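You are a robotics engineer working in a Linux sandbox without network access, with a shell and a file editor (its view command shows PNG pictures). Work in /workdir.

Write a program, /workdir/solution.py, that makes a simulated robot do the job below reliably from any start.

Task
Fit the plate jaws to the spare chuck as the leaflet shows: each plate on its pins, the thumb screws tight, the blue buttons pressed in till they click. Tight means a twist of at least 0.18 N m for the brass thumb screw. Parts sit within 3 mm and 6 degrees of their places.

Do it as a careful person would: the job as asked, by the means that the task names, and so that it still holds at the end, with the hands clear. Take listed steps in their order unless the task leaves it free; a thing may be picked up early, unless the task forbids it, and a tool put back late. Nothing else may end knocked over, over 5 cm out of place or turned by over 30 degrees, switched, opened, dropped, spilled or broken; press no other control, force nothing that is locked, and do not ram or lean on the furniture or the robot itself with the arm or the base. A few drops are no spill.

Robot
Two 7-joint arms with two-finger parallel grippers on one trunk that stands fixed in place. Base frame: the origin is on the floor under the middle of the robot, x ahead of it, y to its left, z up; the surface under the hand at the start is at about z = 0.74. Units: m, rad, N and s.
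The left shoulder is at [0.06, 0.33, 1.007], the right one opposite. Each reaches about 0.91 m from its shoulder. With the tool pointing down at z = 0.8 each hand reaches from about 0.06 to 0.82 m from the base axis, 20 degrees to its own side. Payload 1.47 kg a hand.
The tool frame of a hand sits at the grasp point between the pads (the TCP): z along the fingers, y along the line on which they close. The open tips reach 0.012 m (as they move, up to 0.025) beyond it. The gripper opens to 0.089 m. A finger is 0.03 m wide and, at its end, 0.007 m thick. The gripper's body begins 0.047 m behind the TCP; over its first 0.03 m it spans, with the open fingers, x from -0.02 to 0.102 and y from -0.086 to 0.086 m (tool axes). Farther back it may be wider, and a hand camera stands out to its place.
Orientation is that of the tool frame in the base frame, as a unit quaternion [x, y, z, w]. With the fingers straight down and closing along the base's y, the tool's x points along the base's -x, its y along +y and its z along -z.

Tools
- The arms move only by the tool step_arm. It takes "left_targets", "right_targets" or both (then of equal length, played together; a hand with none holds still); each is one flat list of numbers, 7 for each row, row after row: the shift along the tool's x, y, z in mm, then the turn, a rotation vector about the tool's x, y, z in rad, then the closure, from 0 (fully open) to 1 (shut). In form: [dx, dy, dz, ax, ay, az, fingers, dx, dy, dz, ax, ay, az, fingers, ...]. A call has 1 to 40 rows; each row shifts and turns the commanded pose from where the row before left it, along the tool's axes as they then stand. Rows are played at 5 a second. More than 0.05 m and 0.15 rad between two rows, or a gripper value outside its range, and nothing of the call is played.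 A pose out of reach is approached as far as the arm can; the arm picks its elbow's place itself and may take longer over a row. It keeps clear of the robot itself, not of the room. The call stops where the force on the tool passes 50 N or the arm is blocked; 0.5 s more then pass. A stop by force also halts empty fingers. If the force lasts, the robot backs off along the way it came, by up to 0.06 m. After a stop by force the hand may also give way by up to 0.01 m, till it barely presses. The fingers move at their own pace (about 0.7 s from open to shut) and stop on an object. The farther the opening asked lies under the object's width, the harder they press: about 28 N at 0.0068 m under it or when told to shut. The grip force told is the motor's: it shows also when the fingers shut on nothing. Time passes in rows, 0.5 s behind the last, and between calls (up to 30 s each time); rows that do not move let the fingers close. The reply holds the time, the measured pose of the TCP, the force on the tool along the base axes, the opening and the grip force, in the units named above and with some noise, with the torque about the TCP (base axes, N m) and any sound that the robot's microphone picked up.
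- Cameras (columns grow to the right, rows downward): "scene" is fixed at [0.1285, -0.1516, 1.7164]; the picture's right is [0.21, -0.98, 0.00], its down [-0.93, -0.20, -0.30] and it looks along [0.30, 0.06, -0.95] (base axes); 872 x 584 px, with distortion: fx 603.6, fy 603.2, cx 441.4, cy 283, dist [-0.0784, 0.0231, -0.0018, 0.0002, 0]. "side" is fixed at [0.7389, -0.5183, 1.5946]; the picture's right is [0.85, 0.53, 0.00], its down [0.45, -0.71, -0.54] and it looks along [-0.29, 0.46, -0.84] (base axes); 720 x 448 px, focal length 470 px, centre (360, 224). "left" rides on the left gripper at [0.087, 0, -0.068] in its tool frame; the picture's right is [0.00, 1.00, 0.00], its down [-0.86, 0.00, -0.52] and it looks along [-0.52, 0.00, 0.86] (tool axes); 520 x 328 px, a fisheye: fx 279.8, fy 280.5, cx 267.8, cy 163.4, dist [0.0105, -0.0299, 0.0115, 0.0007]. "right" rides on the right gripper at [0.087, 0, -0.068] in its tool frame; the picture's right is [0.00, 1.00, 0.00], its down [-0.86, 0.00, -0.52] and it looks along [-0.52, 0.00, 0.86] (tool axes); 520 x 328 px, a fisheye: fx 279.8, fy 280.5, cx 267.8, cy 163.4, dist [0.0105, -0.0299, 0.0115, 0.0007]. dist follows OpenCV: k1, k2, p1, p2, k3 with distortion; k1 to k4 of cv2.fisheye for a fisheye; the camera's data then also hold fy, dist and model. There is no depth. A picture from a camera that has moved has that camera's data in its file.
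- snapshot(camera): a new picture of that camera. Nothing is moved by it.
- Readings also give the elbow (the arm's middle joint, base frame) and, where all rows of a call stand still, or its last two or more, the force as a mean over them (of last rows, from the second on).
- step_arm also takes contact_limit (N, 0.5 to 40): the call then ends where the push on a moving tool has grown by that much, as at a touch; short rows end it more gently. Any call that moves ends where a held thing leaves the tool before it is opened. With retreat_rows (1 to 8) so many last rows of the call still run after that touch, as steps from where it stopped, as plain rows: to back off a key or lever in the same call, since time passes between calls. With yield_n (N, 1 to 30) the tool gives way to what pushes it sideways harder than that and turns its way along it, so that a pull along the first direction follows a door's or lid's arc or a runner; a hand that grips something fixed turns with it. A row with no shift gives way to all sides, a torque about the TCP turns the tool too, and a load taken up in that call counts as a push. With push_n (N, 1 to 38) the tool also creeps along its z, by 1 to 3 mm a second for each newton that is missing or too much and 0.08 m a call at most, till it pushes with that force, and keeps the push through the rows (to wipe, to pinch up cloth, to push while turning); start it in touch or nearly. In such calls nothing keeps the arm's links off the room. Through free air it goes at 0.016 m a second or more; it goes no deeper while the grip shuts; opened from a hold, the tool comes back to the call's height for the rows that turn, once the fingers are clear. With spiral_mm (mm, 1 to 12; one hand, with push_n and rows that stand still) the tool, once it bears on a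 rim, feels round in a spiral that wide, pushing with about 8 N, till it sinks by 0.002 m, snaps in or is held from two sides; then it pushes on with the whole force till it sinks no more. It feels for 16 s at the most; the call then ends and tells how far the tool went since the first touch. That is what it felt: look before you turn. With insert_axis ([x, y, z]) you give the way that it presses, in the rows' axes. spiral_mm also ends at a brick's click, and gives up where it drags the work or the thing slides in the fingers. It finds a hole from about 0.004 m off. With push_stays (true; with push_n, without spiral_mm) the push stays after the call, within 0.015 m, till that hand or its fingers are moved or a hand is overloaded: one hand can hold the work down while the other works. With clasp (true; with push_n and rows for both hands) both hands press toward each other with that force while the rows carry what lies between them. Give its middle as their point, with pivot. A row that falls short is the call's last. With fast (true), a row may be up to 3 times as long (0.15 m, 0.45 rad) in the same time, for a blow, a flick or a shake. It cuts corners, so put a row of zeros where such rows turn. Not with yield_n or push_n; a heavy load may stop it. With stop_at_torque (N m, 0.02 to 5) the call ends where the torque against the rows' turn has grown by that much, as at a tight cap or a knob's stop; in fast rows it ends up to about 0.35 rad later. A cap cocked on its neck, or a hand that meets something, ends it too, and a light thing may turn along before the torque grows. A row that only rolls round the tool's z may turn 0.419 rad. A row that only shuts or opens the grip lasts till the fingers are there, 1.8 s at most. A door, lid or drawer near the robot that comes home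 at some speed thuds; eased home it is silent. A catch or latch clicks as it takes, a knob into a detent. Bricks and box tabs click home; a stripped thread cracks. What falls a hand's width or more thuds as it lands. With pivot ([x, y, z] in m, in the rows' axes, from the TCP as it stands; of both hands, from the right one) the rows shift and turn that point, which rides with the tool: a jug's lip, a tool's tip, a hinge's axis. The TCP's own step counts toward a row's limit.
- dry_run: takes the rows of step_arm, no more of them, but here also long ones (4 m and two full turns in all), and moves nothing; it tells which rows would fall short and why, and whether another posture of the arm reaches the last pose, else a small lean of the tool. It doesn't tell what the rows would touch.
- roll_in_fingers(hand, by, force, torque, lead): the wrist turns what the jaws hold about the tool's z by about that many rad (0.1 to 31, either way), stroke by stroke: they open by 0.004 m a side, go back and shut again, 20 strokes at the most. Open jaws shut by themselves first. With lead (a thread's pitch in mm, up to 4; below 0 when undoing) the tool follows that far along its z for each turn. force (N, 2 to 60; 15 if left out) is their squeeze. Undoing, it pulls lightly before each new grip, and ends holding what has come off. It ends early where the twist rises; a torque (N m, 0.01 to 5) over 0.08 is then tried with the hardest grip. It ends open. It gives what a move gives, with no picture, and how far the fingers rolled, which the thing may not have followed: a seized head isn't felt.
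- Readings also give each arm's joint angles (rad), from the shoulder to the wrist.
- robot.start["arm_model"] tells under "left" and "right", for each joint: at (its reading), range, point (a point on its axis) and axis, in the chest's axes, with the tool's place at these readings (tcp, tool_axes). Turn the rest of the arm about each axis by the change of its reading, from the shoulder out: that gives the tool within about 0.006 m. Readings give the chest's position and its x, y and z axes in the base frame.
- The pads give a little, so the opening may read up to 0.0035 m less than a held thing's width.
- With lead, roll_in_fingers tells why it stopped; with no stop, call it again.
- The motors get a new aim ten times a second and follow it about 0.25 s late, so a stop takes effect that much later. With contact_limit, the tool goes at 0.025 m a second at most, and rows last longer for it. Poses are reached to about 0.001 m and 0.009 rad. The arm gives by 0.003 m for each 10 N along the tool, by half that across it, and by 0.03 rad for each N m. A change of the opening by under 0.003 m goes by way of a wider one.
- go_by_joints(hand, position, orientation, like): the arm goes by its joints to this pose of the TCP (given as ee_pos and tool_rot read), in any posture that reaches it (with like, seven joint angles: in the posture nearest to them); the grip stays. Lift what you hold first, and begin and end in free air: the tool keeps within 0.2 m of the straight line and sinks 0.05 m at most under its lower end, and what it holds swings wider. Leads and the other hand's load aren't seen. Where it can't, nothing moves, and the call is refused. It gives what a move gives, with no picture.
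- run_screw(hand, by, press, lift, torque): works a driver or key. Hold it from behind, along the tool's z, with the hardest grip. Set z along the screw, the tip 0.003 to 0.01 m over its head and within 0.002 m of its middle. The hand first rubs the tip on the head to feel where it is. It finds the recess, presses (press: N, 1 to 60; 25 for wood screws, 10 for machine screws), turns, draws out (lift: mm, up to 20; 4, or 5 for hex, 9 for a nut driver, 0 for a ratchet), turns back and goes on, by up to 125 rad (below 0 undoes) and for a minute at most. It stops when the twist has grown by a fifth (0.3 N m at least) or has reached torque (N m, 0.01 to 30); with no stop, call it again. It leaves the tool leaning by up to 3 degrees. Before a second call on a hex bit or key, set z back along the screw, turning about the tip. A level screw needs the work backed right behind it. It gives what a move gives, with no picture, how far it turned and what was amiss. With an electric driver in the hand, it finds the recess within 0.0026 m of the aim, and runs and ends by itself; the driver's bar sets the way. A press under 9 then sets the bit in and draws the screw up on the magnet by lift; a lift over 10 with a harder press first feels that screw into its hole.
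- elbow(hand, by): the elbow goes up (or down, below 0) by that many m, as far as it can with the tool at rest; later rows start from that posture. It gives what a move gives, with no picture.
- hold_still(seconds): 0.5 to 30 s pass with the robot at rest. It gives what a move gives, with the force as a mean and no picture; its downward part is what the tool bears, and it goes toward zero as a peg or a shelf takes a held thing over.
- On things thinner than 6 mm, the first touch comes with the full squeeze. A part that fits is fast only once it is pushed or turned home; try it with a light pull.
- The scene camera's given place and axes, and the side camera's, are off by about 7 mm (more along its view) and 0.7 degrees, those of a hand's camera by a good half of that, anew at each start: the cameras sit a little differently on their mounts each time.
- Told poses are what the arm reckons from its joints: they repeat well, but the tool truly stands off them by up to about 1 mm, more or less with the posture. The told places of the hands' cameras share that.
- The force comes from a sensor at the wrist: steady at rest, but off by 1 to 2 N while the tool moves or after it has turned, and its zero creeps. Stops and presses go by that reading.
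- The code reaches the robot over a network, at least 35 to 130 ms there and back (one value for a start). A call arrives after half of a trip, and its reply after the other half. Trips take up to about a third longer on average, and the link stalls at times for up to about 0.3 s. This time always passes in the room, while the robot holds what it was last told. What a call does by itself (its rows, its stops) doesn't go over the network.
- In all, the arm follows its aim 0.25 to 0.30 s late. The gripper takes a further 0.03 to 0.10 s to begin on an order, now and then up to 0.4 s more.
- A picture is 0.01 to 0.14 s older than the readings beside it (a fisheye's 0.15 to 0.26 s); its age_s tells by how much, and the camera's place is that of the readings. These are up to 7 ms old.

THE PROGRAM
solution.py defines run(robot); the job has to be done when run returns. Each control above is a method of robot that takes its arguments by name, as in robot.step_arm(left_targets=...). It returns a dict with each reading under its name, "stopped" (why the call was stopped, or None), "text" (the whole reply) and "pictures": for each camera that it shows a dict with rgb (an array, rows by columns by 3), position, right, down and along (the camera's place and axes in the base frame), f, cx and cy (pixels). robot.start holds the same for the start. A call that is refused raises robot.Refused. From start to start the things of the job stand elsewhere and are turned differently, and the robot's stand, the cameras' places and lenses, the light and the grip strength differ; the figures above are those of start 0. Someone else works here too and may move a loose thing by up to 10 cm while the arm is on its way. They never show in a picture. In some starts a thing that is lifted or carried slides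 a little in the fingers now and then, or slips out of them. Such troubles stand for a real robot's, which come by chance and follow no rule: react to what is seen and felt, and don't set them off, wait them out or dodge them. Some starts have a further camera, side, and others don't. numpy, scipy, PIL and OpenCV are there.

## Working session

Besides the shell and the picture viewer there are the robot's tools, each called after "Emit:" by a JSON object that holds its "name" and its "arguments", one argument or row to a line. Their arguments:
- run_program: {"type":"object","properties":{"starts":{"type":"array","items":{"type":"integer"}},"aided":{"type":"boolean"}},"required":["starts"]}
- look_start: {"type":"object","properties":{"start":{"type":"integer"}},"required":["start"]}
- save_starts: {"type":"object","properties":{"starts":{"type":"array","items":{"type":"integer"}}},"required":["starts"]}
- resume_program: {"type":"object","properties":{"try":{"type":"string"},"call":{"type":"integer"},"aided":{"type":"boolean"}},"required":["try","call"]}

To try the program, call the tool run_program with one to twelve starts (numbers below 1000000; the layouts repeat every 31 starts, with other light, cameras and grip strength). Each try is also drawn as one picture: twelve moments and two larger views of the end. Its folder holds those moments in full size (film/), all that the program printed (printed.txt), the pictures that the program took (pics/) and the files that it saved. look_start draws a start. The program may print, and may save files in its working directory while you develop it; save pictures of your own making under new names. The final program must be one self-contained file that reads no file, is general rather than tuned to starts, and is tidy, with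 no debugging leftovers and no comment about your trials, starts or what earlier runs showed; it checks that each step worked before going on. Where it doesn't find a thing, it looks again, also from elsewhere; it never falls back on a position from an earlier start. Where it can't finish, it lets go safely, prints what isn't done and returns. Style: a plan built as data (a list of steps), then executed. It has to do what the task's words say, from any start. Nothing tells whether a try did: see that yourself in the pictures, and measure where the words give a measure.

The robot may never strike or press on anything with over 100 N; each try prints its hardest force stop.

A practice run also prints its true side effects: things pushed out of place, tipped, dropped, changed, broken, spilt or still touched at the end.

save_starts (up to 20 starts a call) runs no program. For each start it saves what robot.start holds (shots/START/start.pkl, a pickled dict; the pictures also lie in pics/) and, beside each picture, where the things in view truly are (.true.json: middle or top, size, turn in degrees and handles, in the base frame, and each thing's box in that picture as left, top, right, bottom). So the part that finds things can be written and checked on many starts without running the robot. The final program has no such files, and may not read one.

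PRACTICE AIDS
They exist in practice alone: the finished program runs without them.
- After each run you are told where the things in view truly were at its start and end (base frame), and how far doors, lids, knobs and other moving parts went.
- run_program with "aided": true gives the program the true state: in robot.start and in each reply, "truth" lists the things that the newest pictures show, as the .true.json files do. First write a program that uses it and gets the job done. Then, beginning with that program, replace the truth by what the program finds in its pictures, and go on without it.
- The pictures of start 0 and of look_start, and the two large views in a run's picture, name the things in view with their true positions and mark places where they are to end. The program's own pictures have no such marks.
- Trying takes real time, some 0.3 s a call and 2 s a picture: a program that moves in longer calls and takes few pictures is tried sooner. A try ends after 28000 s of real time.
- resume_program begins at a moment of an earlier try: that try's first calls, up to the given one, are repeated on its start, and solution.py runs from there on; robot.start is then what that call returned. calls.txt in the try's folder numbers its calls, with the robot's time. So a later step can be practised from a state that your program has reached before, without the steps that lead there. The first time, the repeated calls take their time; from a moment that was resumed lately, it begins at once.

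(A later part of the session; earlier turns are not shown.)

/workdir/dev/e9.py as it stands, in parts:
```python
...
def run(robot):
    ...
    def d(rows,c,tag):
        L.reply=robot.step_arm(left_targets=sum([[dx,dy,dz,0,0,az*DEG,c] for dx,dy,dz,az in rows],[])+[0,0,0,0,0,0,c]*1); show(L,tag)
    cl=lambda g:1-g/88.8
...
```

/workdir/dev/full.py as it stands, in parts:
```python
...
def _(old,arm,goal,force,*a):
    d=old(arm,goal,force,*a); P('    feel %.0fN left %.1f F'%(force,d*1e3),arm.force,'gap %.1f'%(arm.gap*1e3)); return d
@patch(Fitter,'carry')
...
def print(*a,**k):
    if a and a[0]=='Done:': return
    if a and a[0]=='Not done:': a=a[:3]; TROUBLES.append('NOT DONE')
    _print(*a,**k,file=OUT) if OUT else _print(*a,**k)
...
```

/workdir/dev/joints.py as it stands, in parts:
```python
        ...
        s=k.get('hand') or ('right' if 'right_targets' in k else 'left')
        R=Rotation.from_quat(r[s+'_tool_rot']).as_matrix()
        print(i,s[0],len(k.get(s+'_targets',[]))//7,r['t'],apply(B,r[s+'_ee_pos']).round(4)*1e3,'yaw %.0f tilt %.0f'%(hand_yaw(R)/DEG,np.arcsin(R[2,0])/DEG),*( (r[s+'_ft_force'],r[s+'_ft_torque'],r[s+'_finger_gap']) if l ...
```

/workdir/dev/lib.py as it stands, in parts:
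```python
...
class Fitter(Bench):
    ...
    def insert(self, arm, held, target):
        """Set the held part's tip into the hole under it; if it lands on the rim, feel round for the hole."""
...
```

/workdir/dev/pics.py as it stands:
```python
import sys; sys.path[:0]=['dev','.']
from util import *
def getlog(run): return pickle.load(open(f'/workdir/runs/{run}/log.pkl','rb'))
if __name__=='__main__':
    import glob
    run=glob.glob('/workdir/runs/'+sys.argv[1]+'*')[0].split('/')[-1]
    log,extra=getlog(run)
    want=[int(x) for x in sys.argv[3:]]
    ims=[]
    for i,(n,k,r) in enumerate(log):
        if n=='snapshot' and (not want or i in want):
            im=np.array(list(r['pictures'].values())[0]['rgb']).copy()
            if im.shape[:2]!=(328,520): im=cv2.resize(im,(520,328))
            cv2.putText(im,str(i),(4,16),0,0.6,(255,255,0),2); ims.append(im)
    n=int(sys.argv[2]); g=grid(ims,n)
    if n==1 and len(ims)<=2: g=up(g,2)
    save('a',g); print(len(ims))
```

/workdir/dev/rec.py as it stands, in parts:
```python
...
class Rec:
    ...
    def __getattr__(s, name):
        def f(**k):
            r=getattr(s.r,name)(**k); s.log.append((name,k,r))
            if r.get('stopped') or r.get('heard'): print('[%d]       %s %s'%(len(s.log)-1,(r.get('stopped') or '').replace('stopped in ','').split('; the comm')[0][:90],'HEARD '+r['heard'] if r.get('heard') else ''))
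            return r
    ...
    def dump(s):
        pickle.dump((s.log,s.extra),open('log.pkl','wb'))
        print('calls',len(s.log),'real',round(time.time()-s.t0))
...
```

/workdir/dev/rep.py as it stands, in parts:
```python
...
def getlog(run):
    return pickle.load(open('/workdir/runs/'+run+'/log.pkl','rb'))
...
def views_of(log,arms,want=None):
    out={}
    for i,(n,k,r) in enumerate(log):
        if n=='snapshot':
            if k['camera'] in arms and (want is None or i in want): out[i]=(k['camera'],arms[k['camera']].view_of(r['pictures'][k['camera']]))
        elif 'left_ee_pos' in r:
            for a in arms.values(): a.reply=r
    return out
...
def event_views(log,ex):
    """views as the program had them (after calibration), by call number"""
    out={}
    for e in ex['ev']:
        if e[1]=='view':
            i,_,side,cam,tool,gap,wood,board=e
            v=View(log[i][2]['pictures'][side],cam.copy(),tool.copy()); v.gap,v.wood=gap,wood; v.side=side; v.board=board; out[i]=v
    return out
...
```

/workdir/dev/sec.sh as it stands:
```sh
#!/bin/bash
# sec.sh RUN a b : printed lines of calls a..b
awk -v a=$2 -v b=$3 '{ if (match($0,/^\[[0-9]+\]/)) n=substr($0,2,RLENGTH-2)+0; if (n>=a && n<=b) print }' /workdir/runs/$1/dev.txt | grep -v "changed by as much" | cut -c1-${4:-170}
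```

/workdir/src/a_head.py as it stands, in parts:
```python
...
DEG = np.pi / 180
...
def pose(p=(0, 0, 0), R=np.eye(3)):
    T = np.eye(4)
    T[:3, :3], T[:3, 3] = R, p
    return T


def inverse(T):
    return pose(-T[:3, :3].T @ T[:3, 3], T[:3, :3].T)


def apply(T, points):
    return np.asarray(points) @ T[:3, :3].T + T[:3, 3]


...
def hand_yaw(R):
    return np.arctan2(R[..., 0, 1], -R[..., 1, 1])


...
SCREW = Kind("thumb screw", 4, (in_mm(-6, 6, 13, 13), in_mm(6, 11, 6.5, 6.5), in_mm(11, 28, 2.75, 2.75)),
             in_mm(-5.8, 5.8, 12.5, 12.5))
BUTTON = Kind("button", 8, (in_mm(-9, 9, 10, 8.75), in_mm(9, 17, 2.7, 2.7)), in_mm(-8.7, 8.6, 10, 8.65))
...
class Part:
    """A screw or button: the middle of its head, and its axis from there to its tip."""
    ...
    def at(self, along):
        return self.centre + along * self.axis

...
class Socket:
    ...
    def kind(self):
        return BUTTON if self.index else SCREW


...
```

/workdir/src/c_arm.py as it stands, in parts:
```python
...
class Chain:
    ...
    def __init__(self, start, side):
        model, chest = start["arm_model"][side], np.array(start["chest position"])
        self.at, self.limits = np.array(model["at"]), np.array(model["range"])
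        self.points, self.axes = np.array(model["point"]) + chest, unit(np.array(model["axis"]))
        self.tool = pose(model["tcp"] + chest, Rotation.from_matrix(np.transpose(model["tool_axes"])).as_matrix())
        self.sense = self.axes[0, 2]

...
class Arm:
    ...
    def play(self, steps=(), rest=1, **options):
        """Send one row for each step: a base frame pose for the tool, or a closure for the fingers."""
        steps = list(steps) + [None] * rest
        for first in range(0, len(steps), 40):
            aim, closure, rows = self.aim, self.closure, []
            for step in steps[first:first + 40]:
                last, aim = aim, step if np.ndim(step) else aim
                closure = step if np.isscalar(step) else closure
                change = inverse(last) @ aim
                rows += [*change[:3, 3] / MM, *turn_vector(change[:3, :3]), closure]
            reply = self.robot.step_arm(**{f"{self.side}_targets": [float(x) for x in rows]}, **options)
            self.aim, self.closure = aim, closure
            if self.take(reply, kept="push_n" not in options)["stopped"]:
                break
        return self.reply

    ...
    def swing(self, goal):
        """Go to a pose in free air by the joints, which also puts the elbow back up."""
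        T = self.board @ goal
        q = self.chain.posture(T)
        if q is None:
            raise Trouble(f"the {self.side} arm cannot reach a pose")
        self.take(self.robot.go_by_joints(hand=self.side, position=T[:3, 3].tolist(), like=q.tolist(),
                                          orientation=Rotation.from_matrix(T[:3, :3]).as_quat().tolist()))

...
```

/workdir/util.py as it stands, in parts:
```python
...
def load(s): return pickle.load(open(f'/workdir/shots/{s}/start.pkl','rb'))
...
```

View /workdir/v/a.png

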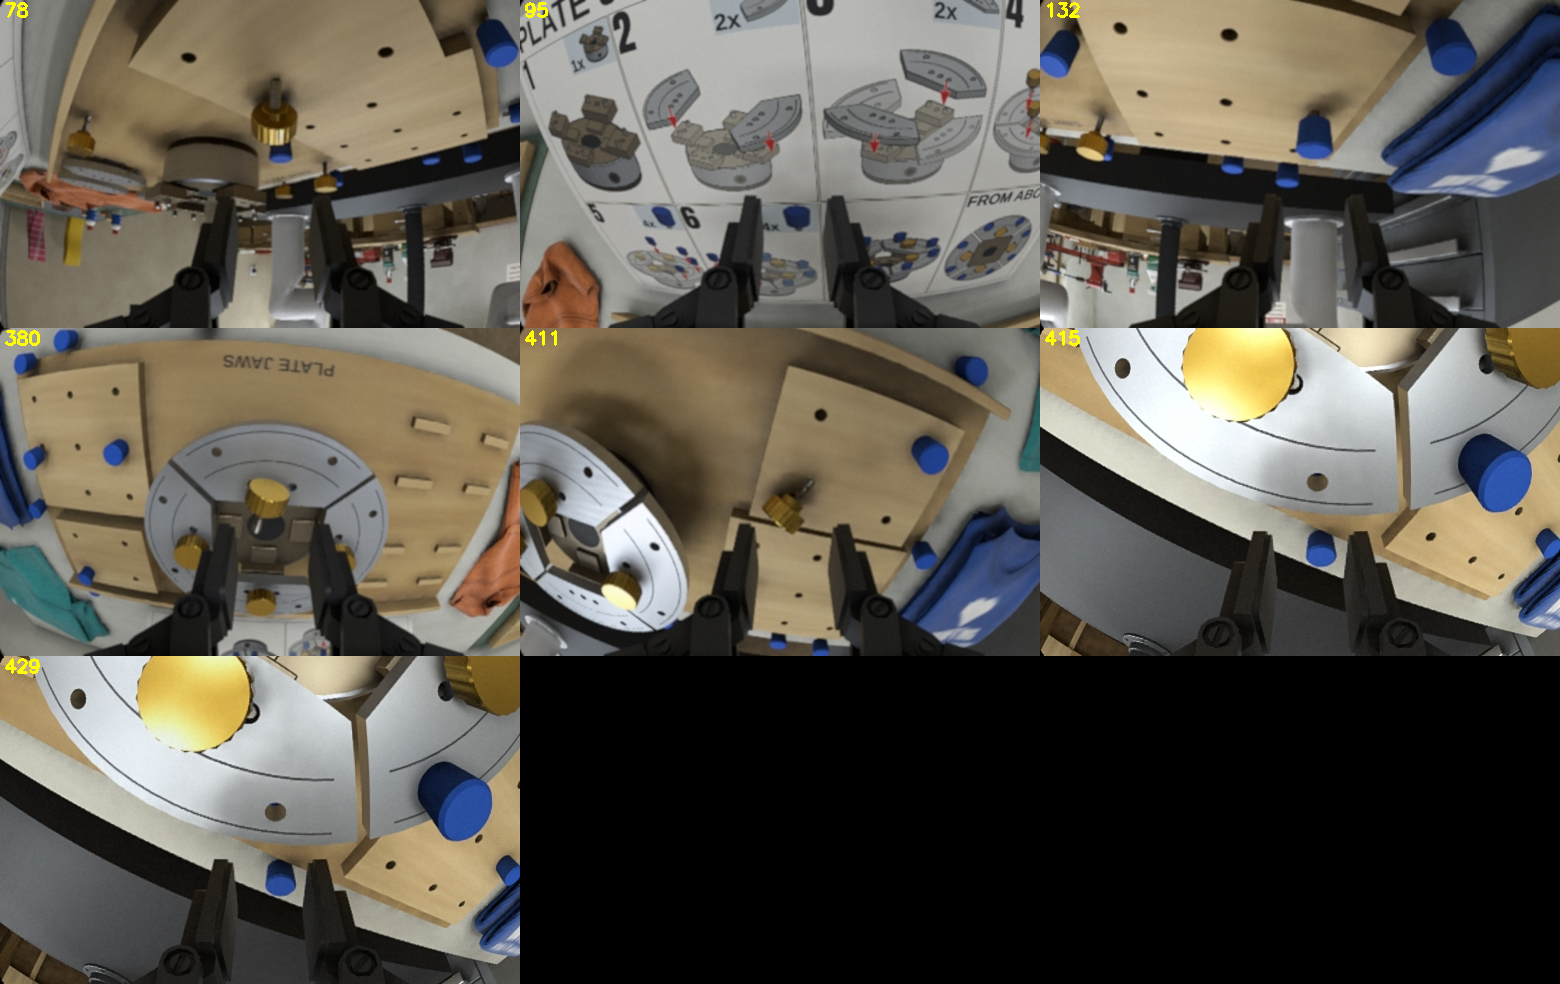

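```bash
cd /workdir && cat > dev/calls.py <<'E'
import sys; sys.path.insert(0,'dev')
from rep import *
run=sys.argv[1]; a,b=int(sys.argv[2]),int(sys.argv[3]); log,ex=getlog(run)
for i in range(a,b+1):
    n,k,r=log[i]
    if n=='snapshot': print(i,'snap',k['camera']); continue
    side='left' if 'left_targets' in k or k.get('hand')=='left' else 'right'
    B=ex[side[0].upper()+'b']; T=inverse(B)@pose(r[side+'_ee_pos'],Rotation.from_quat(r[side+'_tool_rot']).as_matrix())
    rows=k.get(side+'_targets',[]); opt={x:(np.round(y,2) if x!='hand' else y) for x,y in k.items() if 'targets' not in x and x not in('position','orientation','like')}
    print(i,side[0],'n%d'%(len(rows)//7),'t%.0f'%r['t'],(T[:3,3]*1e3).round(1),'yaw %.0f tilt %.1f roll %.1f'%(hand_yaw(T)/DEG,np.arcsin(T[2,0])/DEG,np.arcsin(T[2,1])/DEG),'F',np.array(r[side+'_ft_force']),'gap %.1f'%(r[side+'_finger_gap']*1e3),opt or '',(r.get('stopped') or '').replace('stopped in ','')[:int(sys.argv[4]) if len(sys.argv)>4 else 110],r.get('heard') or '')
E
python3 dev/calls.py 037_start27 35 37; python3 dev/calls.py 037_start27 70 78 220;  python3 dev/calls.py 037_start27 124 132 220; dev/sec.sh 037_start27 300 430 190 | grep -v "straighten\|  chuck \["
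```

```text
35 r n23 t75 [ 105.  -326.8   79.4] yaw -90 tilt 49.9 roll 0.3 F [ 0.   0.1 -0.4] gap 35.5   
36 snap right
37 r n11 t78 [ 105.7 -325.9   46.1] yaw -90 tilt 49.8 roll 0.3 F [0.  0.1 0.1] gap 35.5 {'contact_limit': np.int64(5)} row 9 (right hand): the force on the tool changed by as much as was asked; the commanded pose now lies on the  
70 r n35 t154 [  72.5 -162.2   94.9] yaw -45 tilt -39.9 roll 0.1 F [ 0.  -0.4 -0.8] gap 25.6   
71 snap right
72 r n2 t155 [  76.5 -166.3   83.7] yaw -45 tilt -40.5 roll -0.0 F [-0.1 -0.4 -0.9] gap 25.6   
73 r n5 t156 [  76.4 -166.    77.3] yaw -45 tilt -40.6 roll 0.0 F [0.2 0.1 0.5] gap 25.6 {'contact_limit': np.int64(3)} row 4 (right hand): the force on the tool changed by as much as was asked; the commanded pose now lies on the row's line, as far along as the tool got 
74 r n2 t174 [  77.  -165.6   71.4] yaw -44 tilt -40.0 roll -0.3 F [0.9 1.9 5.9] gap 25.6 {'push_n': np.int64(8), 'spiral_mm': np.float64(3.5), 'insert_axis': array([ 0.65, -0.  ,  0.76])}  
75 r n1 t175 [  76.9 -165.8   71.4] yaw -44 tilt -40.0 roll -0.3 F [-0.1 -0.1  0.1] gap 34.4   
76 r n5 t177 [  75.7 -169.   117.3] yaw -44 tilt -40.5 roll -0.0 F [0. 0. 0.] gap 34.4   
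77 r n2 t178 [  76.6 -166.1  120.4] yaw -44 tilt -40.0 roll -0.3 F [-0.1  0.1  0. ] gap 34.4   
78 snap right
124 r n25 t275 [ -27.3 -233.9   82.9] yaw 15 tilt -40.0 roll -0.1 F [ 0.  -0.3 -0.3] gap 19.9   
125 snap right
126 r n3 t276 [ -25.1 -232.4   68.8] yaw 15 tilt -36.5 roll -0.0 F [ 0.  -0.3 -0.3] gap 19.9   
127 r n4 t277 [ -25.  -232.3   62.6] yaw 15 tilt -36.5 roll -0.0 F [0.  0.  0.4] gap 19.9 {'contact_limit': np.int64(3)} row 4 (right hand): the force on the tool changed by as much as was asked; the commanded pose now lies on the row's line, as far along as the tool got 
128 r n2 t295 [ -24.9 -232.8   59.4] yaw 15 tilt -36.4 roll -0.8 F [0.5 4.7 7.4] gap 19.9 {'push_n': np.int64(8), 'spiral_mm': np.float64(3.5), 'insert_axis': array([0.6, 0. , 0.8])}  
129 r n1 t296 [ -25.1 -232.8   59.4] yaw 15 tilt -36.4 roll -0.8 F [ 0.  -0.2  0. ] gap 28.9   
130 r n5 t298 [ -26.1 -236.9  105.3] yaw 15 tilt -36.7 roll -0.2 F [ 0.  -0.2  0. ] gap 28.9   
131 r n2 t299 [ -24.5 -233.3  109.2] yaw 15 tilt -36.0 roll -0.5 F [ 0.  -0.3  0.1] gap 28.9   
132 snap right
[300]     grasp gap 26.0 force 28.4 stray 0.3
[301]     feel 10N left 0.6 F [ 0.  -0.1 -0.7] gap 26.0
[303]     in hand share 0.84 shift [-1.39  0.3   2.1 ] ang 0.2 tip [-1.31  0.3   2.1 ]
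[305]     feel 3N left 0.5 F [ 0.  -0.  -0.8] gap 25.6
[306]     feel 2N left 0.5 F [ 0.5 -0.4 -0.3] gap 25.6
[307]     feel 3N left 0.4 F [ 0.4 -0.  -0.4] gap 25.6
[310]     confirm th ok share 0.86 shift [-0.12 -0.17 -0.05] ang 0.9
[310] OK set a thumb screw into the far plate t 593
[312]   inspect True
[312]   carry th[  61.  -150.6   47.3] lean 65 h -47 | right w26 risk 9.7 bend 40 x -4 d 3.5 yaw -47 tilt 25 roll 0 -> th[  60.4 -150.    51.7] lean 0 h -180 t 596.0
[314]     confirm th ok share 0.67 shift [-0.08  0.35  0.01] ang 2.8
[315]     feel 5N left 0.9 F [ 0.  -0.1 -0.1] gap 34.8
[316]     grasp gap 25.6 force 28.1 stray 0.1
[317]     feel 10N left 0.5 F [ 0.2  0.1 -0.6] gap 25.6
[319]     in hand share 0.68 shift [-2.12  0.37  1.93] ang 3.3 tip [-3.4   0.37  2.95]
[321]     feel 3N left 9.1 F [ 0.3 -0.  -0.2] gap 25.6
[322]       row 2 (right hand): it sank and bears again, or is held from two sides 
[325]     confirm th ok share 0.41 shift [ 0.71 -1.    0.05] ang 0.8
[325]   carry th[  60.4 -150.    44.9] lean 0 h -180 | right w26 risk 3.9 bend 0 x -8 d 5.5 yaw 15 tilt 0 roll 0 -> th[-53.8  -0.4  99.3] lean 0 h -180 t 629.4
[327]     confirm th ok share 0.47 shift [-1.55 -0.11 -0.03] ang 8.9
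[328]     feel 5N left 2.3 F [ 0.19 -0.3   2.6 ] gap 34.8
[329]     grasp gap 24.9 force 28.2 stray 0.2
[330]     feel 10N left 1.0 F [ 0.  -0.2 -0.6] gap 24.9
[332]     in hand share 0.53 shift [-3.87  0.81  1.83] ang 2.3 tip [-5.    0.81  1.81]
[334]     feel 3N left 0.7 F [ 0.  -0.  -0.5] gap 24.9
[335]     feel 2N left 0.7 F [ 0.1  0.1 -0.7] gap 24.9
[336]     feel 3N left 1.4 F [-0.1 -0.1 -0.7] gap 24.9
[339]     confirm th ok share 0.34 shift [ 0.1  -0.25 -0.05] ang 11.5
[339] OK set a thumb screw into the near plate t 652
[341]     confirm th ok share 0.82 shift [-0.46  0.08 -0.14] ang 1.9
[342]     feel 5N left 0.8 F [0.1 0.  0.1] gap 34.8
[351]     confirm th ok share 0.86 shift [-0.45  0.15 -0.06] ang 3.0
[351] OK run down the thumb screw of the right plate t 700
[354]     confirm th ok share 0.82 shift [-0.49  0.1  -0.16] ang 2.0
[355]     feel 5N left 0.5 F [ 0.1  0.1 -0.1] gap 34.4
[364]     confirm th ok share 0.84 shift [-0.58  0.11 -0.13] ang 0.6
[364] OK run down the thumb screw of the left plate t 753
[367]     confirm th ok share 0.85 shift [-0.05 -0.05 -0.04] ang 2.4
[368]     feel 5N left 0.9 F [-0.   0.   0.1] gap 34.4
[377]     confirm th ok share 0.90 shift [-0.15 -0.05 -0.14] ang 1.6
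[377] OK run down the thumb screw of the far plate t 806
[380]     confirm th NO share 0.50 shift [-1.13 -2.76 -0.02] ang 19.9
[380] TROUBLE run down the thumb screw of the near plate: the thumb screw does not show in its place t 816
[383]     plate None
[385]   inspect True
[391]   stock: 3 views, 0 plates, 1 screws, 8 buttons, 0.4s
        new th[-50.8  -3.9  95.2] lean 93 h -10
[391] OK look again t 835
[393]     plate None
[395]   inspect True
[395]   carry th[-50.8  -3.9  95.2] lean 93 h -10 | right w26 risk 12.0 bend 40 x -4 d 2.0 yaw -10 tilt 53 roll 0 -> th[  60.4 -150.    51.7] lean 0 h -180 t 842.5
[397]     confirm th ok share 0.50 shift [ 0.25  0.19 -0.02] ang 3.6
[398]     feel 5N left 1.4 F [-0.   0.1  0.1] gap 35.5
[399]     grasp gap 26.0 force 28.1 stray 0.1
[400]     feel 10N left 1.2 F [ 0.1  0.1 -0.8] gap 26.0
[402]     in hand share 0.72 shift [-4.93  0.11  5.95] ang 0.1 tip [-4.95  0.11  5.97]
[404]     feel 3N left 8.0 F [-0.  -0.2  0.5] gap 25.6
[409]     confirm th ok share 0.48 shift [0.49 2.12 0.01] ang 7.3
[409]   carry th[  60.4 -150.    44.9] lean 0 h -180 | right w26 risk 3.9 bend 0 x -8 d 5.5 yaw 15 tilt 0 roll 0 -> th[-52.4  -0.8  99.3] lean 0 h -180 t 884.0
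[411]     confirm th NO share 0.30 shift [0.02 1.55 0.01] ang 13.1
[411] TROUBLE set a thumb screw into the near plate: the thumb screw is no longer as it was t 888
[419]   stock: 3 views, 0 plates, 1 screws, 8 buttons, 0.4s
        new th[  57.  -144.9   48.3] lean 63 h -30
[419] OK look again t 901
[421]   inspect True
[421]   carry th[  57.  -144.9   48.3] lean 63 h -30 | right w26 risk 7.5 bend 20 x -8 d 2.0 yaw -37 tilt 41 roll -13 -> th[-52.7  -0.5  99.3] lean 0 h -180 t 905.4
[423]     confirm th ok share 0.87 shift [-0.56  0.29  0.04] ang 3.1
[424]     feel 5N left 0.5 F [ 0.1  0.2 -0.1] gap 35.2
[425]     grasp gap 25.6 force 28.0 stray 0.6
[426]     feel 10N left 0.6 F [-0.1  0.1 -0.7] gap 25.6
[428]     in hand share 0.90 shift [ 0.07  0.35 -0.89] ang 1.0 tip [ 0.51  0.35 -1.05]
[430]     feel 3N left 0.1 F [ 0.1 -0.1 -0.6] gap 25.6
```

```bash
cd /workdir && cat > dev/inhand.py <<'E'
import sys; sys.path.insert(0,'dev')
from rep import *
def mk(p): return Part(SCREW if p[0].startswith('th') else BUTTON,p[1],p[2])
def cases(runs):
    for run in runs:
        log,ex=getlog(run); V=event_views(log,ex)
        for e in ex['ev']:
            if e[1]!='in_hand' or e[0] not in V: continue
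            v=V[e[0]]; prior,est=mk(e[2]),mk(e[3]); T=log[e[0]][2].get('truth')
            if T is None: continue
            T=T['things'] if isinstance(T,dict) else T
            mid=(prior.kind.sections[0][0]+prior.kind.tip)/2
            cs=[apply(inverse(v.board@v.tool),t['centre']) for t in T if ('screw' if prior.kind is SCREW else 'button') in t['name']]
            if not cs: continue
            c=min(cs,key=lambda c:np.linalg.norm(c-prior.at(mid)))
            yield run,e[0],v,prior,est,e[4],c,mid
if __name__=='__main__':
    import os
    for run,i,v,prior,est,share,c,mid in cases(sorted(os.path.basename(p) for a in sys.argv[1:] for p in glob.glob('runs/'+a+'*'))):
        print(run,i,prior.kind.name[:2],'bend %4d'%round(np.arctan2(prior.axis[0],prior.axis[2])/DEG),'c',(prior.centre*1e3).round(),'prior err',((prior.at(mid)-c)*1e3).round(1),'est err',((est.at(mid)-c)*1e3).round(1),'share %.2f'%share)
E
python3 dev/inhand.py 037 | cut -c5-; python3 - <<'E'
import pickle
log,ex=pickle.load(open('/workdir/runs/037_start27/log.pkl','rb'))
T=log[71][2]['truth']; print((T['things'] if isinstance(T,dict) else T)[:2])
E
```

```text
start0 56 bu bend   40 c [-3.  0. 28.] prior err [-0.5 -0.5 -0.1] est err [-0.8 -0.4  1.2] share 0.85
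start0 151 bu bend  -60 c [-8.  0. 25.] prior err [-0.9  0.7  0.8] est err [-3.6  0.7  2.7] share 0.80
start0 179 bu bend   30 c [-4. -0. 26.] prior err [ 0.1 -0.2  1.4] est err [-2.8  0.2  2. ] share 0.78
start0 207 bu bend  -60 c [-4. -0. 26.] prior err [-0.8  0.5  1.3] est err [-3.6  0.6  3.1] share 0.79
start0 240 th bend  -60 c [ 1. -0. 22.] prior err [-0.8  0.2  0.6] est err [-1.7  0.3  1. ] share 0.90
start0 245 th bend  -64 c [ 0.  0. 23.] prior err [-1.9  0.5  0.9] est err [-2.4  0.5  1.1] share 0.88
start0 250 th bend  -65 c [-0.  0. 23.] prior err [-1.8  1.1  1. ] est err [-1.5  1.   0.7] share 0.91
start0 255 th bend  -65 c [ 0.  0. 23.] prior err [-1.6  0.3  0.3] est err [-1.6  0.3  0.4] share 0.90
start19 58 bu bend   40 c [-4.  0. 28.] prior err [-1.5 -0.9 -1.2] est err [-2.9 -0.3  1.5] share 0.72
start19 91 th bend   40 c [-5. -0. 23.] prior err [ 1.7 -0.3 -0.3] est err [-1.1 -0.4  3.3] share 0.63
start19 128 th bend   30 c [-8. -0. 21.] prior err [ 0.6 -0.1  0.8] est err [-1.9 -0.   2.6] share 0.70
start19 141 bu bend  -40 c [-16.   0.  26.] prior err [-0.3  0.7  1.7] est err [-1.3  1.1  0.3] share 0.88
start19 155 th bend    0 c [ 8.  0. 19.] prior err [-0.1 -0.9  0.3] est err [-0.8 -0.6  0.4] share 0.87
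start19 259 th bend    0 c [-7.  0. 18.] prior err [ 0.4 -0.5  0.7] est err [-0.7 -0.   0.6] share 0.96
start19 275 th bend    0 c [-4.  0. 18.] prior err [-0.3 -0.7 -0.4] est err [-0.1 -0.3 -0.4] share 0.89
start19 291 th bend    0 c [-8.  0. 18.] prior err [-0.4 -0.7  0.6] est err [-0.4 -0.2  0.4] share 0.94
start19 307 th bend    0 c [-8.  0. 19.] prior err [-0.5 -0.7  0.9] est err [-0.6 -0.3  0.6] share 0.90
start19 433 bu bend    0 c [ 7. -0. 21.] prior err [-0.5 -0.2  0.8] est err [-0.3  0.2  0.6] share 0.86
start20 59 bu bend   30 c [-4. -0. 26.] prior err [-1.4  0.1 -0.7] est err [ 1.   0.3 -2.3] share 0.68
start20 87 bu bend   40 c [-5. -0. 28.] prior err [ 0.1  0.4 -0.3] est err [-1.3  0.8  0.9] share 0.86
start20 100 th bend   40 c [ 1.  0. 20.] prior err [ 0.1 -0.  -0.2] est err [-2.   0.2  2. ] share 0.81
start20 113 bu bend    0 c [-9.  0. 19.] prior err [-0.9  0.9  0.1] est err [-1.9  1.3  1. ] share 0.81
start20 125 bu bend   20 c [13.  0. 29.] prior err [-2.7  0.2  1.8] est err [-1.4  0.5  0.2] share 0.88
start20 137 th bend    0 c [-7.  0. 19.] prior err [-1.   1.2  0.4] est err [-1.4  1.4  0.7] share 0.90
start20 231 th bend    0 c [-8. -0. 18.] prior err [-1.6  0.2  0.6] est err [-1.7  0.5  0.7] share 0.91
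start20 247 th bend    0 c [-8.  0. 19.] prior err [-0.   0.7 -0.4] est err [-1.1  1.1  1.1] share 0.85
start20 263 th bend    0 c [-8.  0. 19.] prior err [-1.2  0.7  1.1] est err [-1.9  1.1  1.2] share 0.80
start20 285 th bend    0 c [-8.  0. 19.] prior err [-1.9  0.5  1. ] est err [-1.8  0.9  0.3] share 0.89
start20 411 bu bend    0 c [ 8.  0. 19.] prior err [-1.4  0.1  1.7] est err [-2.1  0.6  1.4] share 0.89
start20 424 bu bend    0 c [-8.  0. 21.] prior err [-1.1  1.6  1.1] est err [-0.9  1.9  0.8] share 0.81
start20 437 bu bend    0 c [ 7. -0. 21.] prior err [-0.7  0.2  1.1] est err [-1.   0.6  1.3] share 0.85
start20 450 bu bend    0 c [-8. -0. 21.] prior err [0.3 0.5 1.1] est err [-1.2  1.   1.9] share 0.84
start20 463 bu bend    0 c [ 9.  0. 19.] prior err [ 1.4  0.7 -0. ] est err [-0.7  1.4  1.2] share 0.87
start20 492 bu bend    0 c [-8.  0. 20.] prior err [-1.3  1.2  1.7] est err [-1.8  1.5  1.6] share 0.91
start20 505 bu bend   10 c [ 8.  0. 21.] prior err [ 0.7  0.1 -0.1] est err [ 0.9  0.4 -1. ] share 0.79
start20 519 bu bend   10 c [ 8.  0. 23.] prior err [0.5 0.5 1.2] est err [ 1.4  0.9 -0.6] share 0.90
start20 547 bu bend   20 c [-8.  0. 28.] prior err [-0.5 -0.9 -0.2] est err [-1.3 -0.7  0.4] share 0.79
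start21 58 th bend   40 c [-4.  0. 22.] prior err [-0.1 -0.5  0.5] est err [-2.2 -0.2  2.8] share 0.70
start21 86 bu bend   40 c [-4.  0. 28.] prior err [-0.  -0.2 -0. ] est err [-1.7  0.   1.7] share 0.88
start21 99 bu bend  -10 c [-12.  -0.  19.] prior err [-1.4 -0.4  0.7] est err [-2.8  0.   1.9] share 0.92
start21 114 bu bend  -40 c [-16.   0.  27.] prior err [-1.5  0.5 -0.1] est err [-0.8  0.8  1.4] share 0.92
start21 129 th bend    0 c [-8.  0. 18.] prior err [-1.   0.1 -0.1] est err [-0.1  0.4 -0.2] share 0.91
start21 219 th bend    0 c [-8. -0. 18.] prior err [-1.  -0.5  0.5] est err [-1.4 -0.3  0.5] share 0.88
start21 237 th bend    0 c [-9.  0. 19.] prior err [-1.   0.4  0.1] est err [-0.7  0.8  0.2] share 0.81
start21 253 th bend    0 c [ 0.  0. 18.] prior err [-1.5  0.4 -0.2] est err [-2.3  0.8  0.3] share 0.82
start21 271 th bend    0 c [-8.  0. 18.] prior err [-0.8  0.3  0.3] est err [-1.7  0.7  0.4] share 0.89
start21 397 bu bend    0 c [-8.  0. 19.] prior err [-1.  -0.   1.1] est err [-0.6  0.3 -0.2] share 0.85
start21 413 bu bend    0 c [-4. -0. 19.] prior err [-0.9  0.6  1.5] est err [-1.3  0.8  1.1] share 0.84
start21 426 bu bend    0 c [-4. -0. 19.] prior err [-0.8  0.3  0.5] est err [-1.5  0.5  1. ] share 0.85
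start21 441 bu bend    0 c [-8.  0. 21.] prior err [-1.  -0.1  1. ] est err [-1.3  0.2  0.8] share 0.84
start21 456 bu bend    0 c [ 7.  0. 19.] prior err [-0.4 -0.4  0.3] est err [-1.3 -0.1  0.9] share 0.85
start21 471 bu bend    0 c [-8. -0. 21.] prior err [-0.5 -0.1  0.1] est err [-1.   0.1 -0. ] share 0.87
start21 483 bu bend    0 c [-8.  0. 21.] prior err [-1.1  0.   0.6] est err [-1.2  0.4  0.6] share 0.84
start21 496 bu bend    0 c [ 4. -0. 19.] prior err [-0.3  0.1  0.4] est err [-0.6  0.3 -0.1] share 0.88
start27 71 th bend   40 c [-3.  0. 22.] prior err [-0.1  0.1 -0.6] est err [-2.8  0.3  3.9] share 0.67
start27 125 bu bend   40 c [-4.  0. 28.] prior err [-0.7  0.2  0.7] est err [-3.2  0.7  3.3] share 0.84
start27 145 bu bend  -10 c [-4. -0. 19.] prior err [-1.9  0.7  0.4] est err [-3.1  1.2  3.2] share 0.88
start27 157 bu bend    0 c [-8.  0. 19.] prior err [-0.5  1.3  0.3] est err [-1.8  1.6  1.7] share 0.85
start27 263 th bend    0 c [ 0.  0. 19.] prior err [-0.7  0.   0.3] est err [-2.1  0.5  1. ] share 0.91
start27 287 th bend    0 c [-8.  0. 19.] prior err [-0.2  0.6  0. ] est err [-0.8  1.1  0.7] share 0.92
start27 303 th bend    0 c [ 8.  0. 18.] prior err [-0.   0.  -1.6] est err [-1.4  0.3  0.5] share 0.84
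start27 319 th bend   40 c [-4. -0. 21.] prior err [1.  1.  0.5] est err [-1.6  1.4  2.8] share 0.68
start27 332 th bend    0 c [-10.   0.  23.] prior err [-5.9 -8.   9.5] est err [-10.3  -7.2  11.3] share 0.53
start27 402 th bend   40 c [-3. -0. 23.] prior err [ 2.1  0.1 -1. ] est err [-2.8  0.2  5. ] share 0.72
start27 428 th bend   20 c [-8.  0. 23.] prior err [-0.5  0.8 -0. ] est err [-0.3  1.2 -1. ] share 0.90
start27 514 bu bend    0 c [ 8. -0. 22.] prior err [-0.8  0.5  0.9] est err [-2.   0.9  1.4] share 0.83
start27 527 bu bend    0 c [-8.  0. 21.] prior err [-0.8  0.4  1.2] est err [-1.7  0.7  1.1] share 0.85
start27 540 bu bend    0 c [ 3.  0. 19.] prior err [-0.6  0.1  0.1] est err [-1.4  0.6  1.5] share 0.89
start27 555 bu bend    0 c [-8.  0. 20.] prior err [-1.   0.6  1.3] est err [-2.   1.1  1.8] share 0.80
start27 568 bu bend   10 c [13.  0. 21.] prior err [-1.4 -0.6  1. ] est err [-1.6 -0.4  1.2] share 0.94
start27 581 bu bend   10 c [11.  0. 21.] prior err [-0.6  0.4  1. ] est err [-0.2  0.8 -0.2] share 0.84
start27 594 bu bend    0 c [-8.  0. 19.] prior err [-2.   0.4  1.6] est err [-2.3  0.7  2. ] share 0.78
start27 607 bu bend    0 c [-12.   0.  20.] prior err [-1.4 -0.2  0.9] est err [-1.2  0.1  0.7] share 0.91
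start8 61 bu bend   40 c [-4.  0. 27.] prior err [-2.1  0.1 -0.7] est err [-2.   0.5  1. ] share 0.85
start8 75 th bend  -60 c [-3.  0. 18.] prior err [-1.6  0.3  0.1] est err [-1.5  0.6  1.3] share 0.75
start8 87 bu bend    0 c [-9.  0. 18.] prior err [-1.2  0.5  0.4] est err [-2.   0.7  0.6] share 0.83
start8 100 bu bend    0 c [ 8. -0. 19.] prior err [-1.3 -0.2  1. ] est err [-1.2  0.   0.4] share 0.89
start8 204 th bend    0 c [-8.  0. 19.] prior err [-1.2 -0.1 -0. ] est err [-1.8  0.1 -0.2] share 0.83
start8 224 th bend   10 c [ 0.  0. 18.] prior err [-0.8  0.   0.5] est err [-0.1  0.3 -0.3] share 0.93
start8 242 th bend    0 c [-9.  0. 19.] prior err [-0.8 -0.7 -0.6] est err [-0.9 -0.4 -0.3] share 0.79
start8 258 th bend   20 c [ 8. -0. 19.] prior err [-1.2  0.5  0.6] est err [-1.4  0.8  0.6] share 0.83
start8 382 bu bend  -10 c [-12.   0.  21.] prior err [-0.5  0.3  0.5] est err [-1.9  0.6  0.9] share 0.94
start8 395 bu bend    0 c [-9.  0. 22.] prior err [-1.1 -0.1  1.6] est err [-0.6  0.1  0.3] share 0.79
start8 408 bu bend    0 c [ 8. -0. 21.] prior err [-0.4 -0.3  0.2] est err [-0.1 -0.2 -0.5] share 0.88
start8 446 bu bend  -10 c [ 9.  0. 22.] prior err [-0.8 -0.8  0.4] est err [-0.3 -0.6  0. ] share 0.86
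start8 458 bu bend  -10 c [-7.  0. 22.] prior err [-0.4  0.   0.2] est err [-1.3  0.3  0.4] share 0.85
start8 470 bu bend    0 c [-9.  0. 21.] prior err [-0.9  0.1  0.1] est err [-1.3  0.2  0.1] share 0.88
start8 482 bu bend    0 c [ 4.  0. 19.] prior err [ 0.2 -0.4  0.9] est err [-1.3 -0.   0.4] share 0.94
start8 550 bu bend   20 c [-8.  0. 24.] prior err [-0.  -0.9 -0.5] est err [-0.9 -0.7 -0.2] share 0.88
[{'name': 'aluminium jaw plate', 'centre': [0.473, 0.273, 0.765], 'size': [0.055, 0.131, 0.01], 'yaw': -90.0, 'tilt': 0, 'foot_top_z': [0.76, 0.77]}, {'name': 'aluminium jaw plate', 'centre': [0.621, 0.273, 0.765], 'size': [0.055, 0.131, 0.01], 'yaw': -90.0, 'tilt': 0, 'foot_top_z': [0.76, 0.77]}]
```

```bash
cd /workdir && python3 dev/pics.py 037_start27 3 36 319 325 327 332 339; ls runs/037_start27/film | head -20
```

```text
6
00_0s.png
01_41s.png
02_98s.png
03_154s.png
04_234s.png
05_327s.png
06_411s.png
07_565s.png
08_776s.png
09_976s.png
10_1141s.png
11_1297s.png
```

View /workdir/v/a.png

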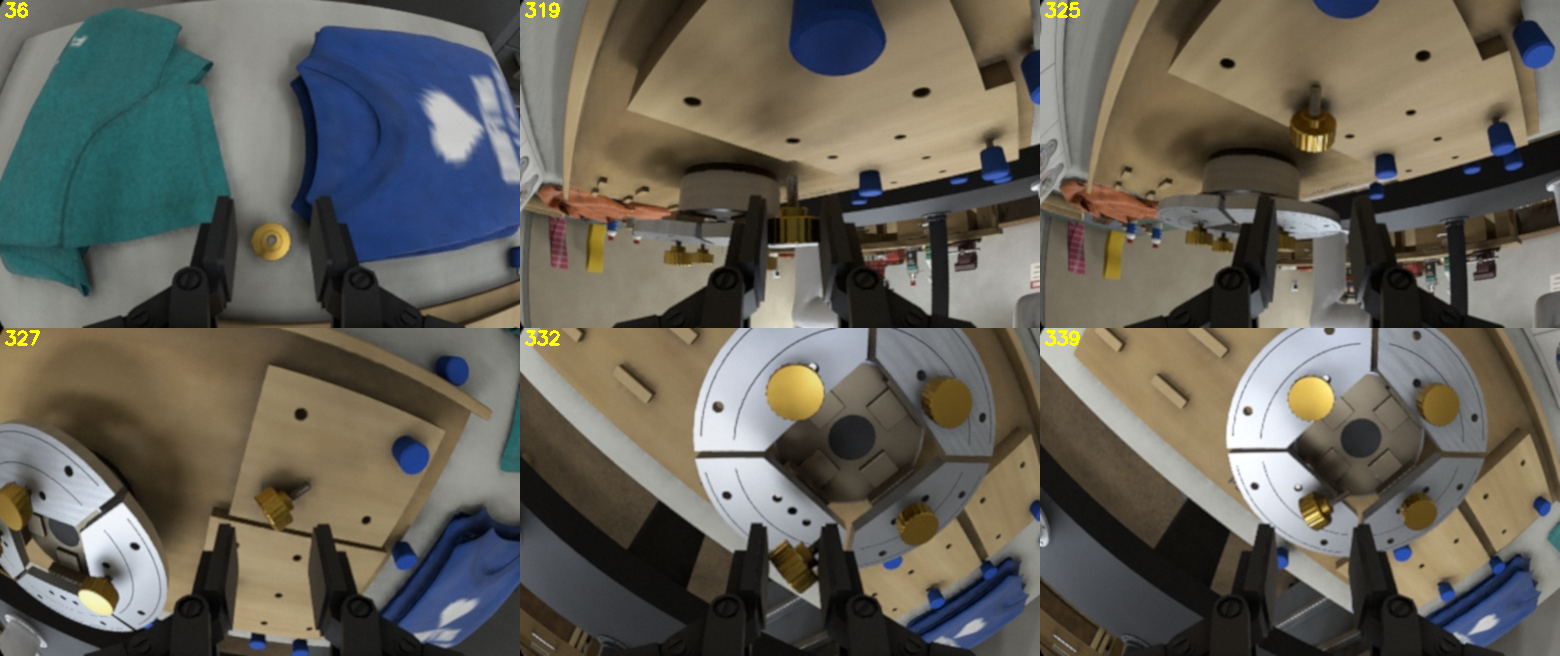

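```bash
cd /workdir && cat > dev/conf.py <<'E'
import sys,os; sys.path.insert(0,'dev')
from rep import *
from multiprocessing import Pool
def mk(p): return Part(SCREW if p[0].startswith('th') else BUTTON,p[1],p[2])
def cases(run):
    log,ex=getlog(run); V=event_views(log,ex); out=[]
    for e in ex.get('ev',[]):
        if e[1]!='confirm' or e[0] not in V: continue
        v=V[e[0]]; part=mk(e[2]); T=log[e[0]][2].get('truth')
        if T is None: continue
        T=T['things'] if isinstance(T,dict) else T
        mid=part.at((part.kind.sections[0][0]+part.kind.tip)/2)
        ts=[(np.linalg.norm(apply(inverse(v.board),t['centre'])-mid),t.get('tilt')) for t in T if ('screw' if part.kind is SCREW else 'button') in t['name']]
        d,tilt=min(ts) if ts else (1,0)
        out.append(dict(run=run,i=e[0],v=v,part=(part.kind.name,part.centre,part.axis),d=d,tilt=tilt,share=e[4],lean=part.lean/DEG))
    return out
if __name__=='__main__':
    runs=sorted(os.path.basename(p) for a in sys.argv[1:] for p in glob.glob('runs/'+a+'*'))
    C=[c for r in runs for c in cases(r)]
    pickle.dump(C,open('/tmp/conf.pkl','wb'))
    good=[c for c in C if c['d']<0.004 and abs(c['tilt']-c['lean'])<12]
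    print(len(C),len(good),np.quantile([c['share'] for c in good],[0.01,0.03,0.05,0.1,0.2,0.5]))
    for c in sorted(C,key=lambda c:c['share']):
        g=any(c is x for x in good)
        if (g and c['share']<0.66) or (not g and c['share']>0.2): print(c['run'],c['i'],c['part'][0][:2],(c['part'][1]*1e3).round(),'good' if g else 'BAD ','share %.2f d %.1f tilt %s lean %.0f'%(c['share'],c['d']*1e3,c['tilt'],c['lean']))
E
python3 dev/conf.py 034 036 037 | cut -c1-110
```

```text
649 637 [0.06 0.51 0.59 0.69 0.77 0.85]
037_start19 440 bu [-115.  -10.   29.] good share 0.00 d 0.5 tilt 0 lean 0
037_start19 452 bu [-115.  -10.   28.] good share 0.00 d 0.6 tilt 0 lean 0
037_start19 466 bu [-115.  -10.   28.] good share 0.00 d 1.0 tilt 0 lean 0
037_start19 480 bu [-115.  -10.   28.] good share 0.00 d 0.8 tilt 0 lean 0
037_start19 492 bu [-115.  -10.   28.] good share 0.00 d 0.8 tilt 0 lean 0
037_start19 504 bu [-115.  -11.   28.] good share 0.00 d 0.8 tilt 0 lean 0
037_start8 415 bu [-104.  -45.   29.] good share 0.00 d 0.5 tilt 0 lean 0
037_start8 429 bu [-104.  -45.   28.] good share 0.18 d 0.4 tilt 0 lean 0
037_start27 411 th [  60. -150.   45.] BAD  share 0.30 d 10.7 tilt 65 lean 0
037_start27 339 th [-53.  -1.  99.] BAD  share 0.34 d 13.5 tilt 90 lean 0
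037_start27 49 th [ 105. -336.    6.] good share 0.36 d 0.7 tilt 180 lean 180
037_start8 237 th [ 185. -238.   28.] good share 0.37 d 0.6 tilt 0 lean 0
037_start27 325 th [  60. -150.   45.] BAD  share 0.41 d 13.6 tilt 67 lean 0
037_start27 616 bu [-33.  76.  91.] good share 0.41 d 1.1 tilt 0 lean 0
037_start20 477 bu [-38. -75.  91.] good share 0.44 d 1.1 tilt 0 lean 0
037_start19 66 th [ 231. -209.    6.] good share 0.45 d 1.9 tilt 180 lean 180
037_start27 616 bu [-36. -74.  91.] good share 0.45 d 1.0 tilt 0 lean 0
037_start20 477 th [54. -2. 93.] good share 0.46 d 1.6 tilt 0 lean 0
037_start27 78 th [  60. -150.   45.] BAD  share 0.46 d 13.6 tilt 67 lean 0
037_start20 556 bu [-37. -75.  91.] good share 0.47 d 2.5 tilt 0 lean 0
037_start27 327 th [  60. -150.   45.] BAD  share 0.47 d 13.6 tilt 67 lean 0
037_start27 409 th [  60. -150.   45.] BAD  share 0.48 d 10.7 tilt 65 lean 0
037_start27 132 bu [ -48. -239.   34.] BAD  share 0.48 d 9.5 tilt 0 lean 0
037_start0 90 th [  20. -292.   11.] BAD  share 0.48 d 6.5 tilt 148 lean 180
037_start20 556 th [55. -1. 93.] good share 0.48 d 1.2 tilt 0 lean 0
037_start21 503 bu [-32.  77.  91.] good share 0.49 d 0.7 tilt 0 lean 0
037_start27 380 th [-52.   0.  99.] BAD  share 0.50 d 13.8 tilt 90 lean 0
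037_start27 397 th [-51.  -4.  95.] good share 0.50 d 1.7 tilt 90 lean 93
034_start11 362 th [53. -4. 93.] good share 0.51 d 0.5 tilt 0 lean 0
037_start8 441 bu [-104.  -46.   28.] good share 0.51 d 0.9 tilt 0 lean 0
037_start21 264 th [54. -0. 99.] good share 0.51 d 0.8 tilt 0 lean 0
037_start19 104 th [  44. -305.    6.] good share 0.51 d 1.4 tilt 180 lean 180
034_start11 501 bu [-31.  77.  91.] good share 0.52 d 1.0 tilt 0 lean 0
034_start11 441 th [54. -4. 93.] good share 0.53 d 0.4 tilt 0 lean 0
037_start20 556 bu [-34.  75.  91.] good share 0.53 d 1.0 tilt 0 lean 0
037_start19 122 th [-106. -160.   38.] good share 0.53 d 0.4 tilt 90 lean 89
037_start19 86 th [-106. -216.   38.] good share 0.54 d 0.6 tilt 90 lean 91
037_start20 278 th [54. -1. 99.] good share 0.55 d 1.0 tilt 0 lean 0
037_start0 103 th [  16. -293.   10.] BAD  share 0.55 d 6.3 tilt 152 lean 180
034_start11 501 th [53. -4. 93.] good share 0.56 d 0.3 tilt 0 lean 0
034_start0 188 th [147. -93.  26.] good share 0.56 d 0.7 tilt 65 lean 63
034_start11 501 bu [-42. -72.  91.] good share 0.58 d 0.3 tilt 0 lean 0
037_start0 79 th [  20. -292.   11.] BAD  share 0.58 d 11.2 tilt 148 lean 155
037_start8 491 bu [-28.  76.  91.] good share 0.59 d 1.0 tilt 0 lean 0
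034_start14 496 bu [-40. -73.  91.] good share 0.59 d 0.8 tilt 0 lean 0
037_start27 393 th [55.  0. 94.] good share 0.59 d 0.9 tilt 0 lean 0
037_start8 560 bu [-28.  76.  91.] good share 0.59 d 1.0 tilt 0 lean 0
037_start27 421 th [55.  0. 94.] good share 0.59 d 0.9 tilt 0 lean 0
034_start11 441 bu [-41. -72.  91.] good share 0.59 d 0.5 tilt 0 lean 0
037_start21 503 th [55. -3. 93.] good share 0.60 d 0.8 tilt 0 lean 0
037_start27 383 th [55.  0. 94.] good share 0.60 d 1.0 tilt 0 lean 0
037_start8 251 th [54.  0. 99.] good share 0.60 d 0.2 tilt 0 lean 0
037_start27 616 th [56. -1. 93.] good share 0.60 d 1.2 tilt 0 lean 0
037_start8 419 bu [-40. -73.  91.] good share 0.60 d 1.0 tilt 0 lean 0
037_start20 278 th [ -0. -55.  99.] good share 0.60 d 0.9 tilt 0 lean 0
034_start14 496 bu [-31.  77.  91.] good share 0.61 d 0.6 tilt 0 lean 0
037_start27 312 th [54.  0. 99.] good share 0.62 d 0.2 tilt 0 lean 0
037_start27 66 th [  90. -229.   47.] good share 0.62 d 1.1 tilt 90 lean 89
034_start11 214 th [54. -0. 99.] good share 0.62 d 1.1 tilt 0 lean 0
034_start14 424 bu [-39. -73.  91.] good share 0.63 d 0.8 tilt 0 lean 0
034_start11 488 bu [ 111. -255.   29.] good share 0.63 d 1.2 tilt 0 lean 0
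037_start19 136 bu [ 152. -159.   28.] good share 0.64 d 1.5 tilt 0 lean 0
037_start8 560 th [56. -5. 93.] good share 0.65 d 1.5 tilt 0 lean 0
037_start21 53 th [  90. -229.   47.] good share 0.65 d 0.9 tilt 90 lean 89
036_start15 44 bu [  2. -92.  29.] good share 0.66 d 0.5 tilt 0 lean 0
037_start21 503 bu [-39. -73.  91.] good share 0.66 d 1.5 tilt 0 lean 0
037_start19 134 th [ 118. -220.   45.] good share 0.66 d 1.5 tilt 0 lean 0
```

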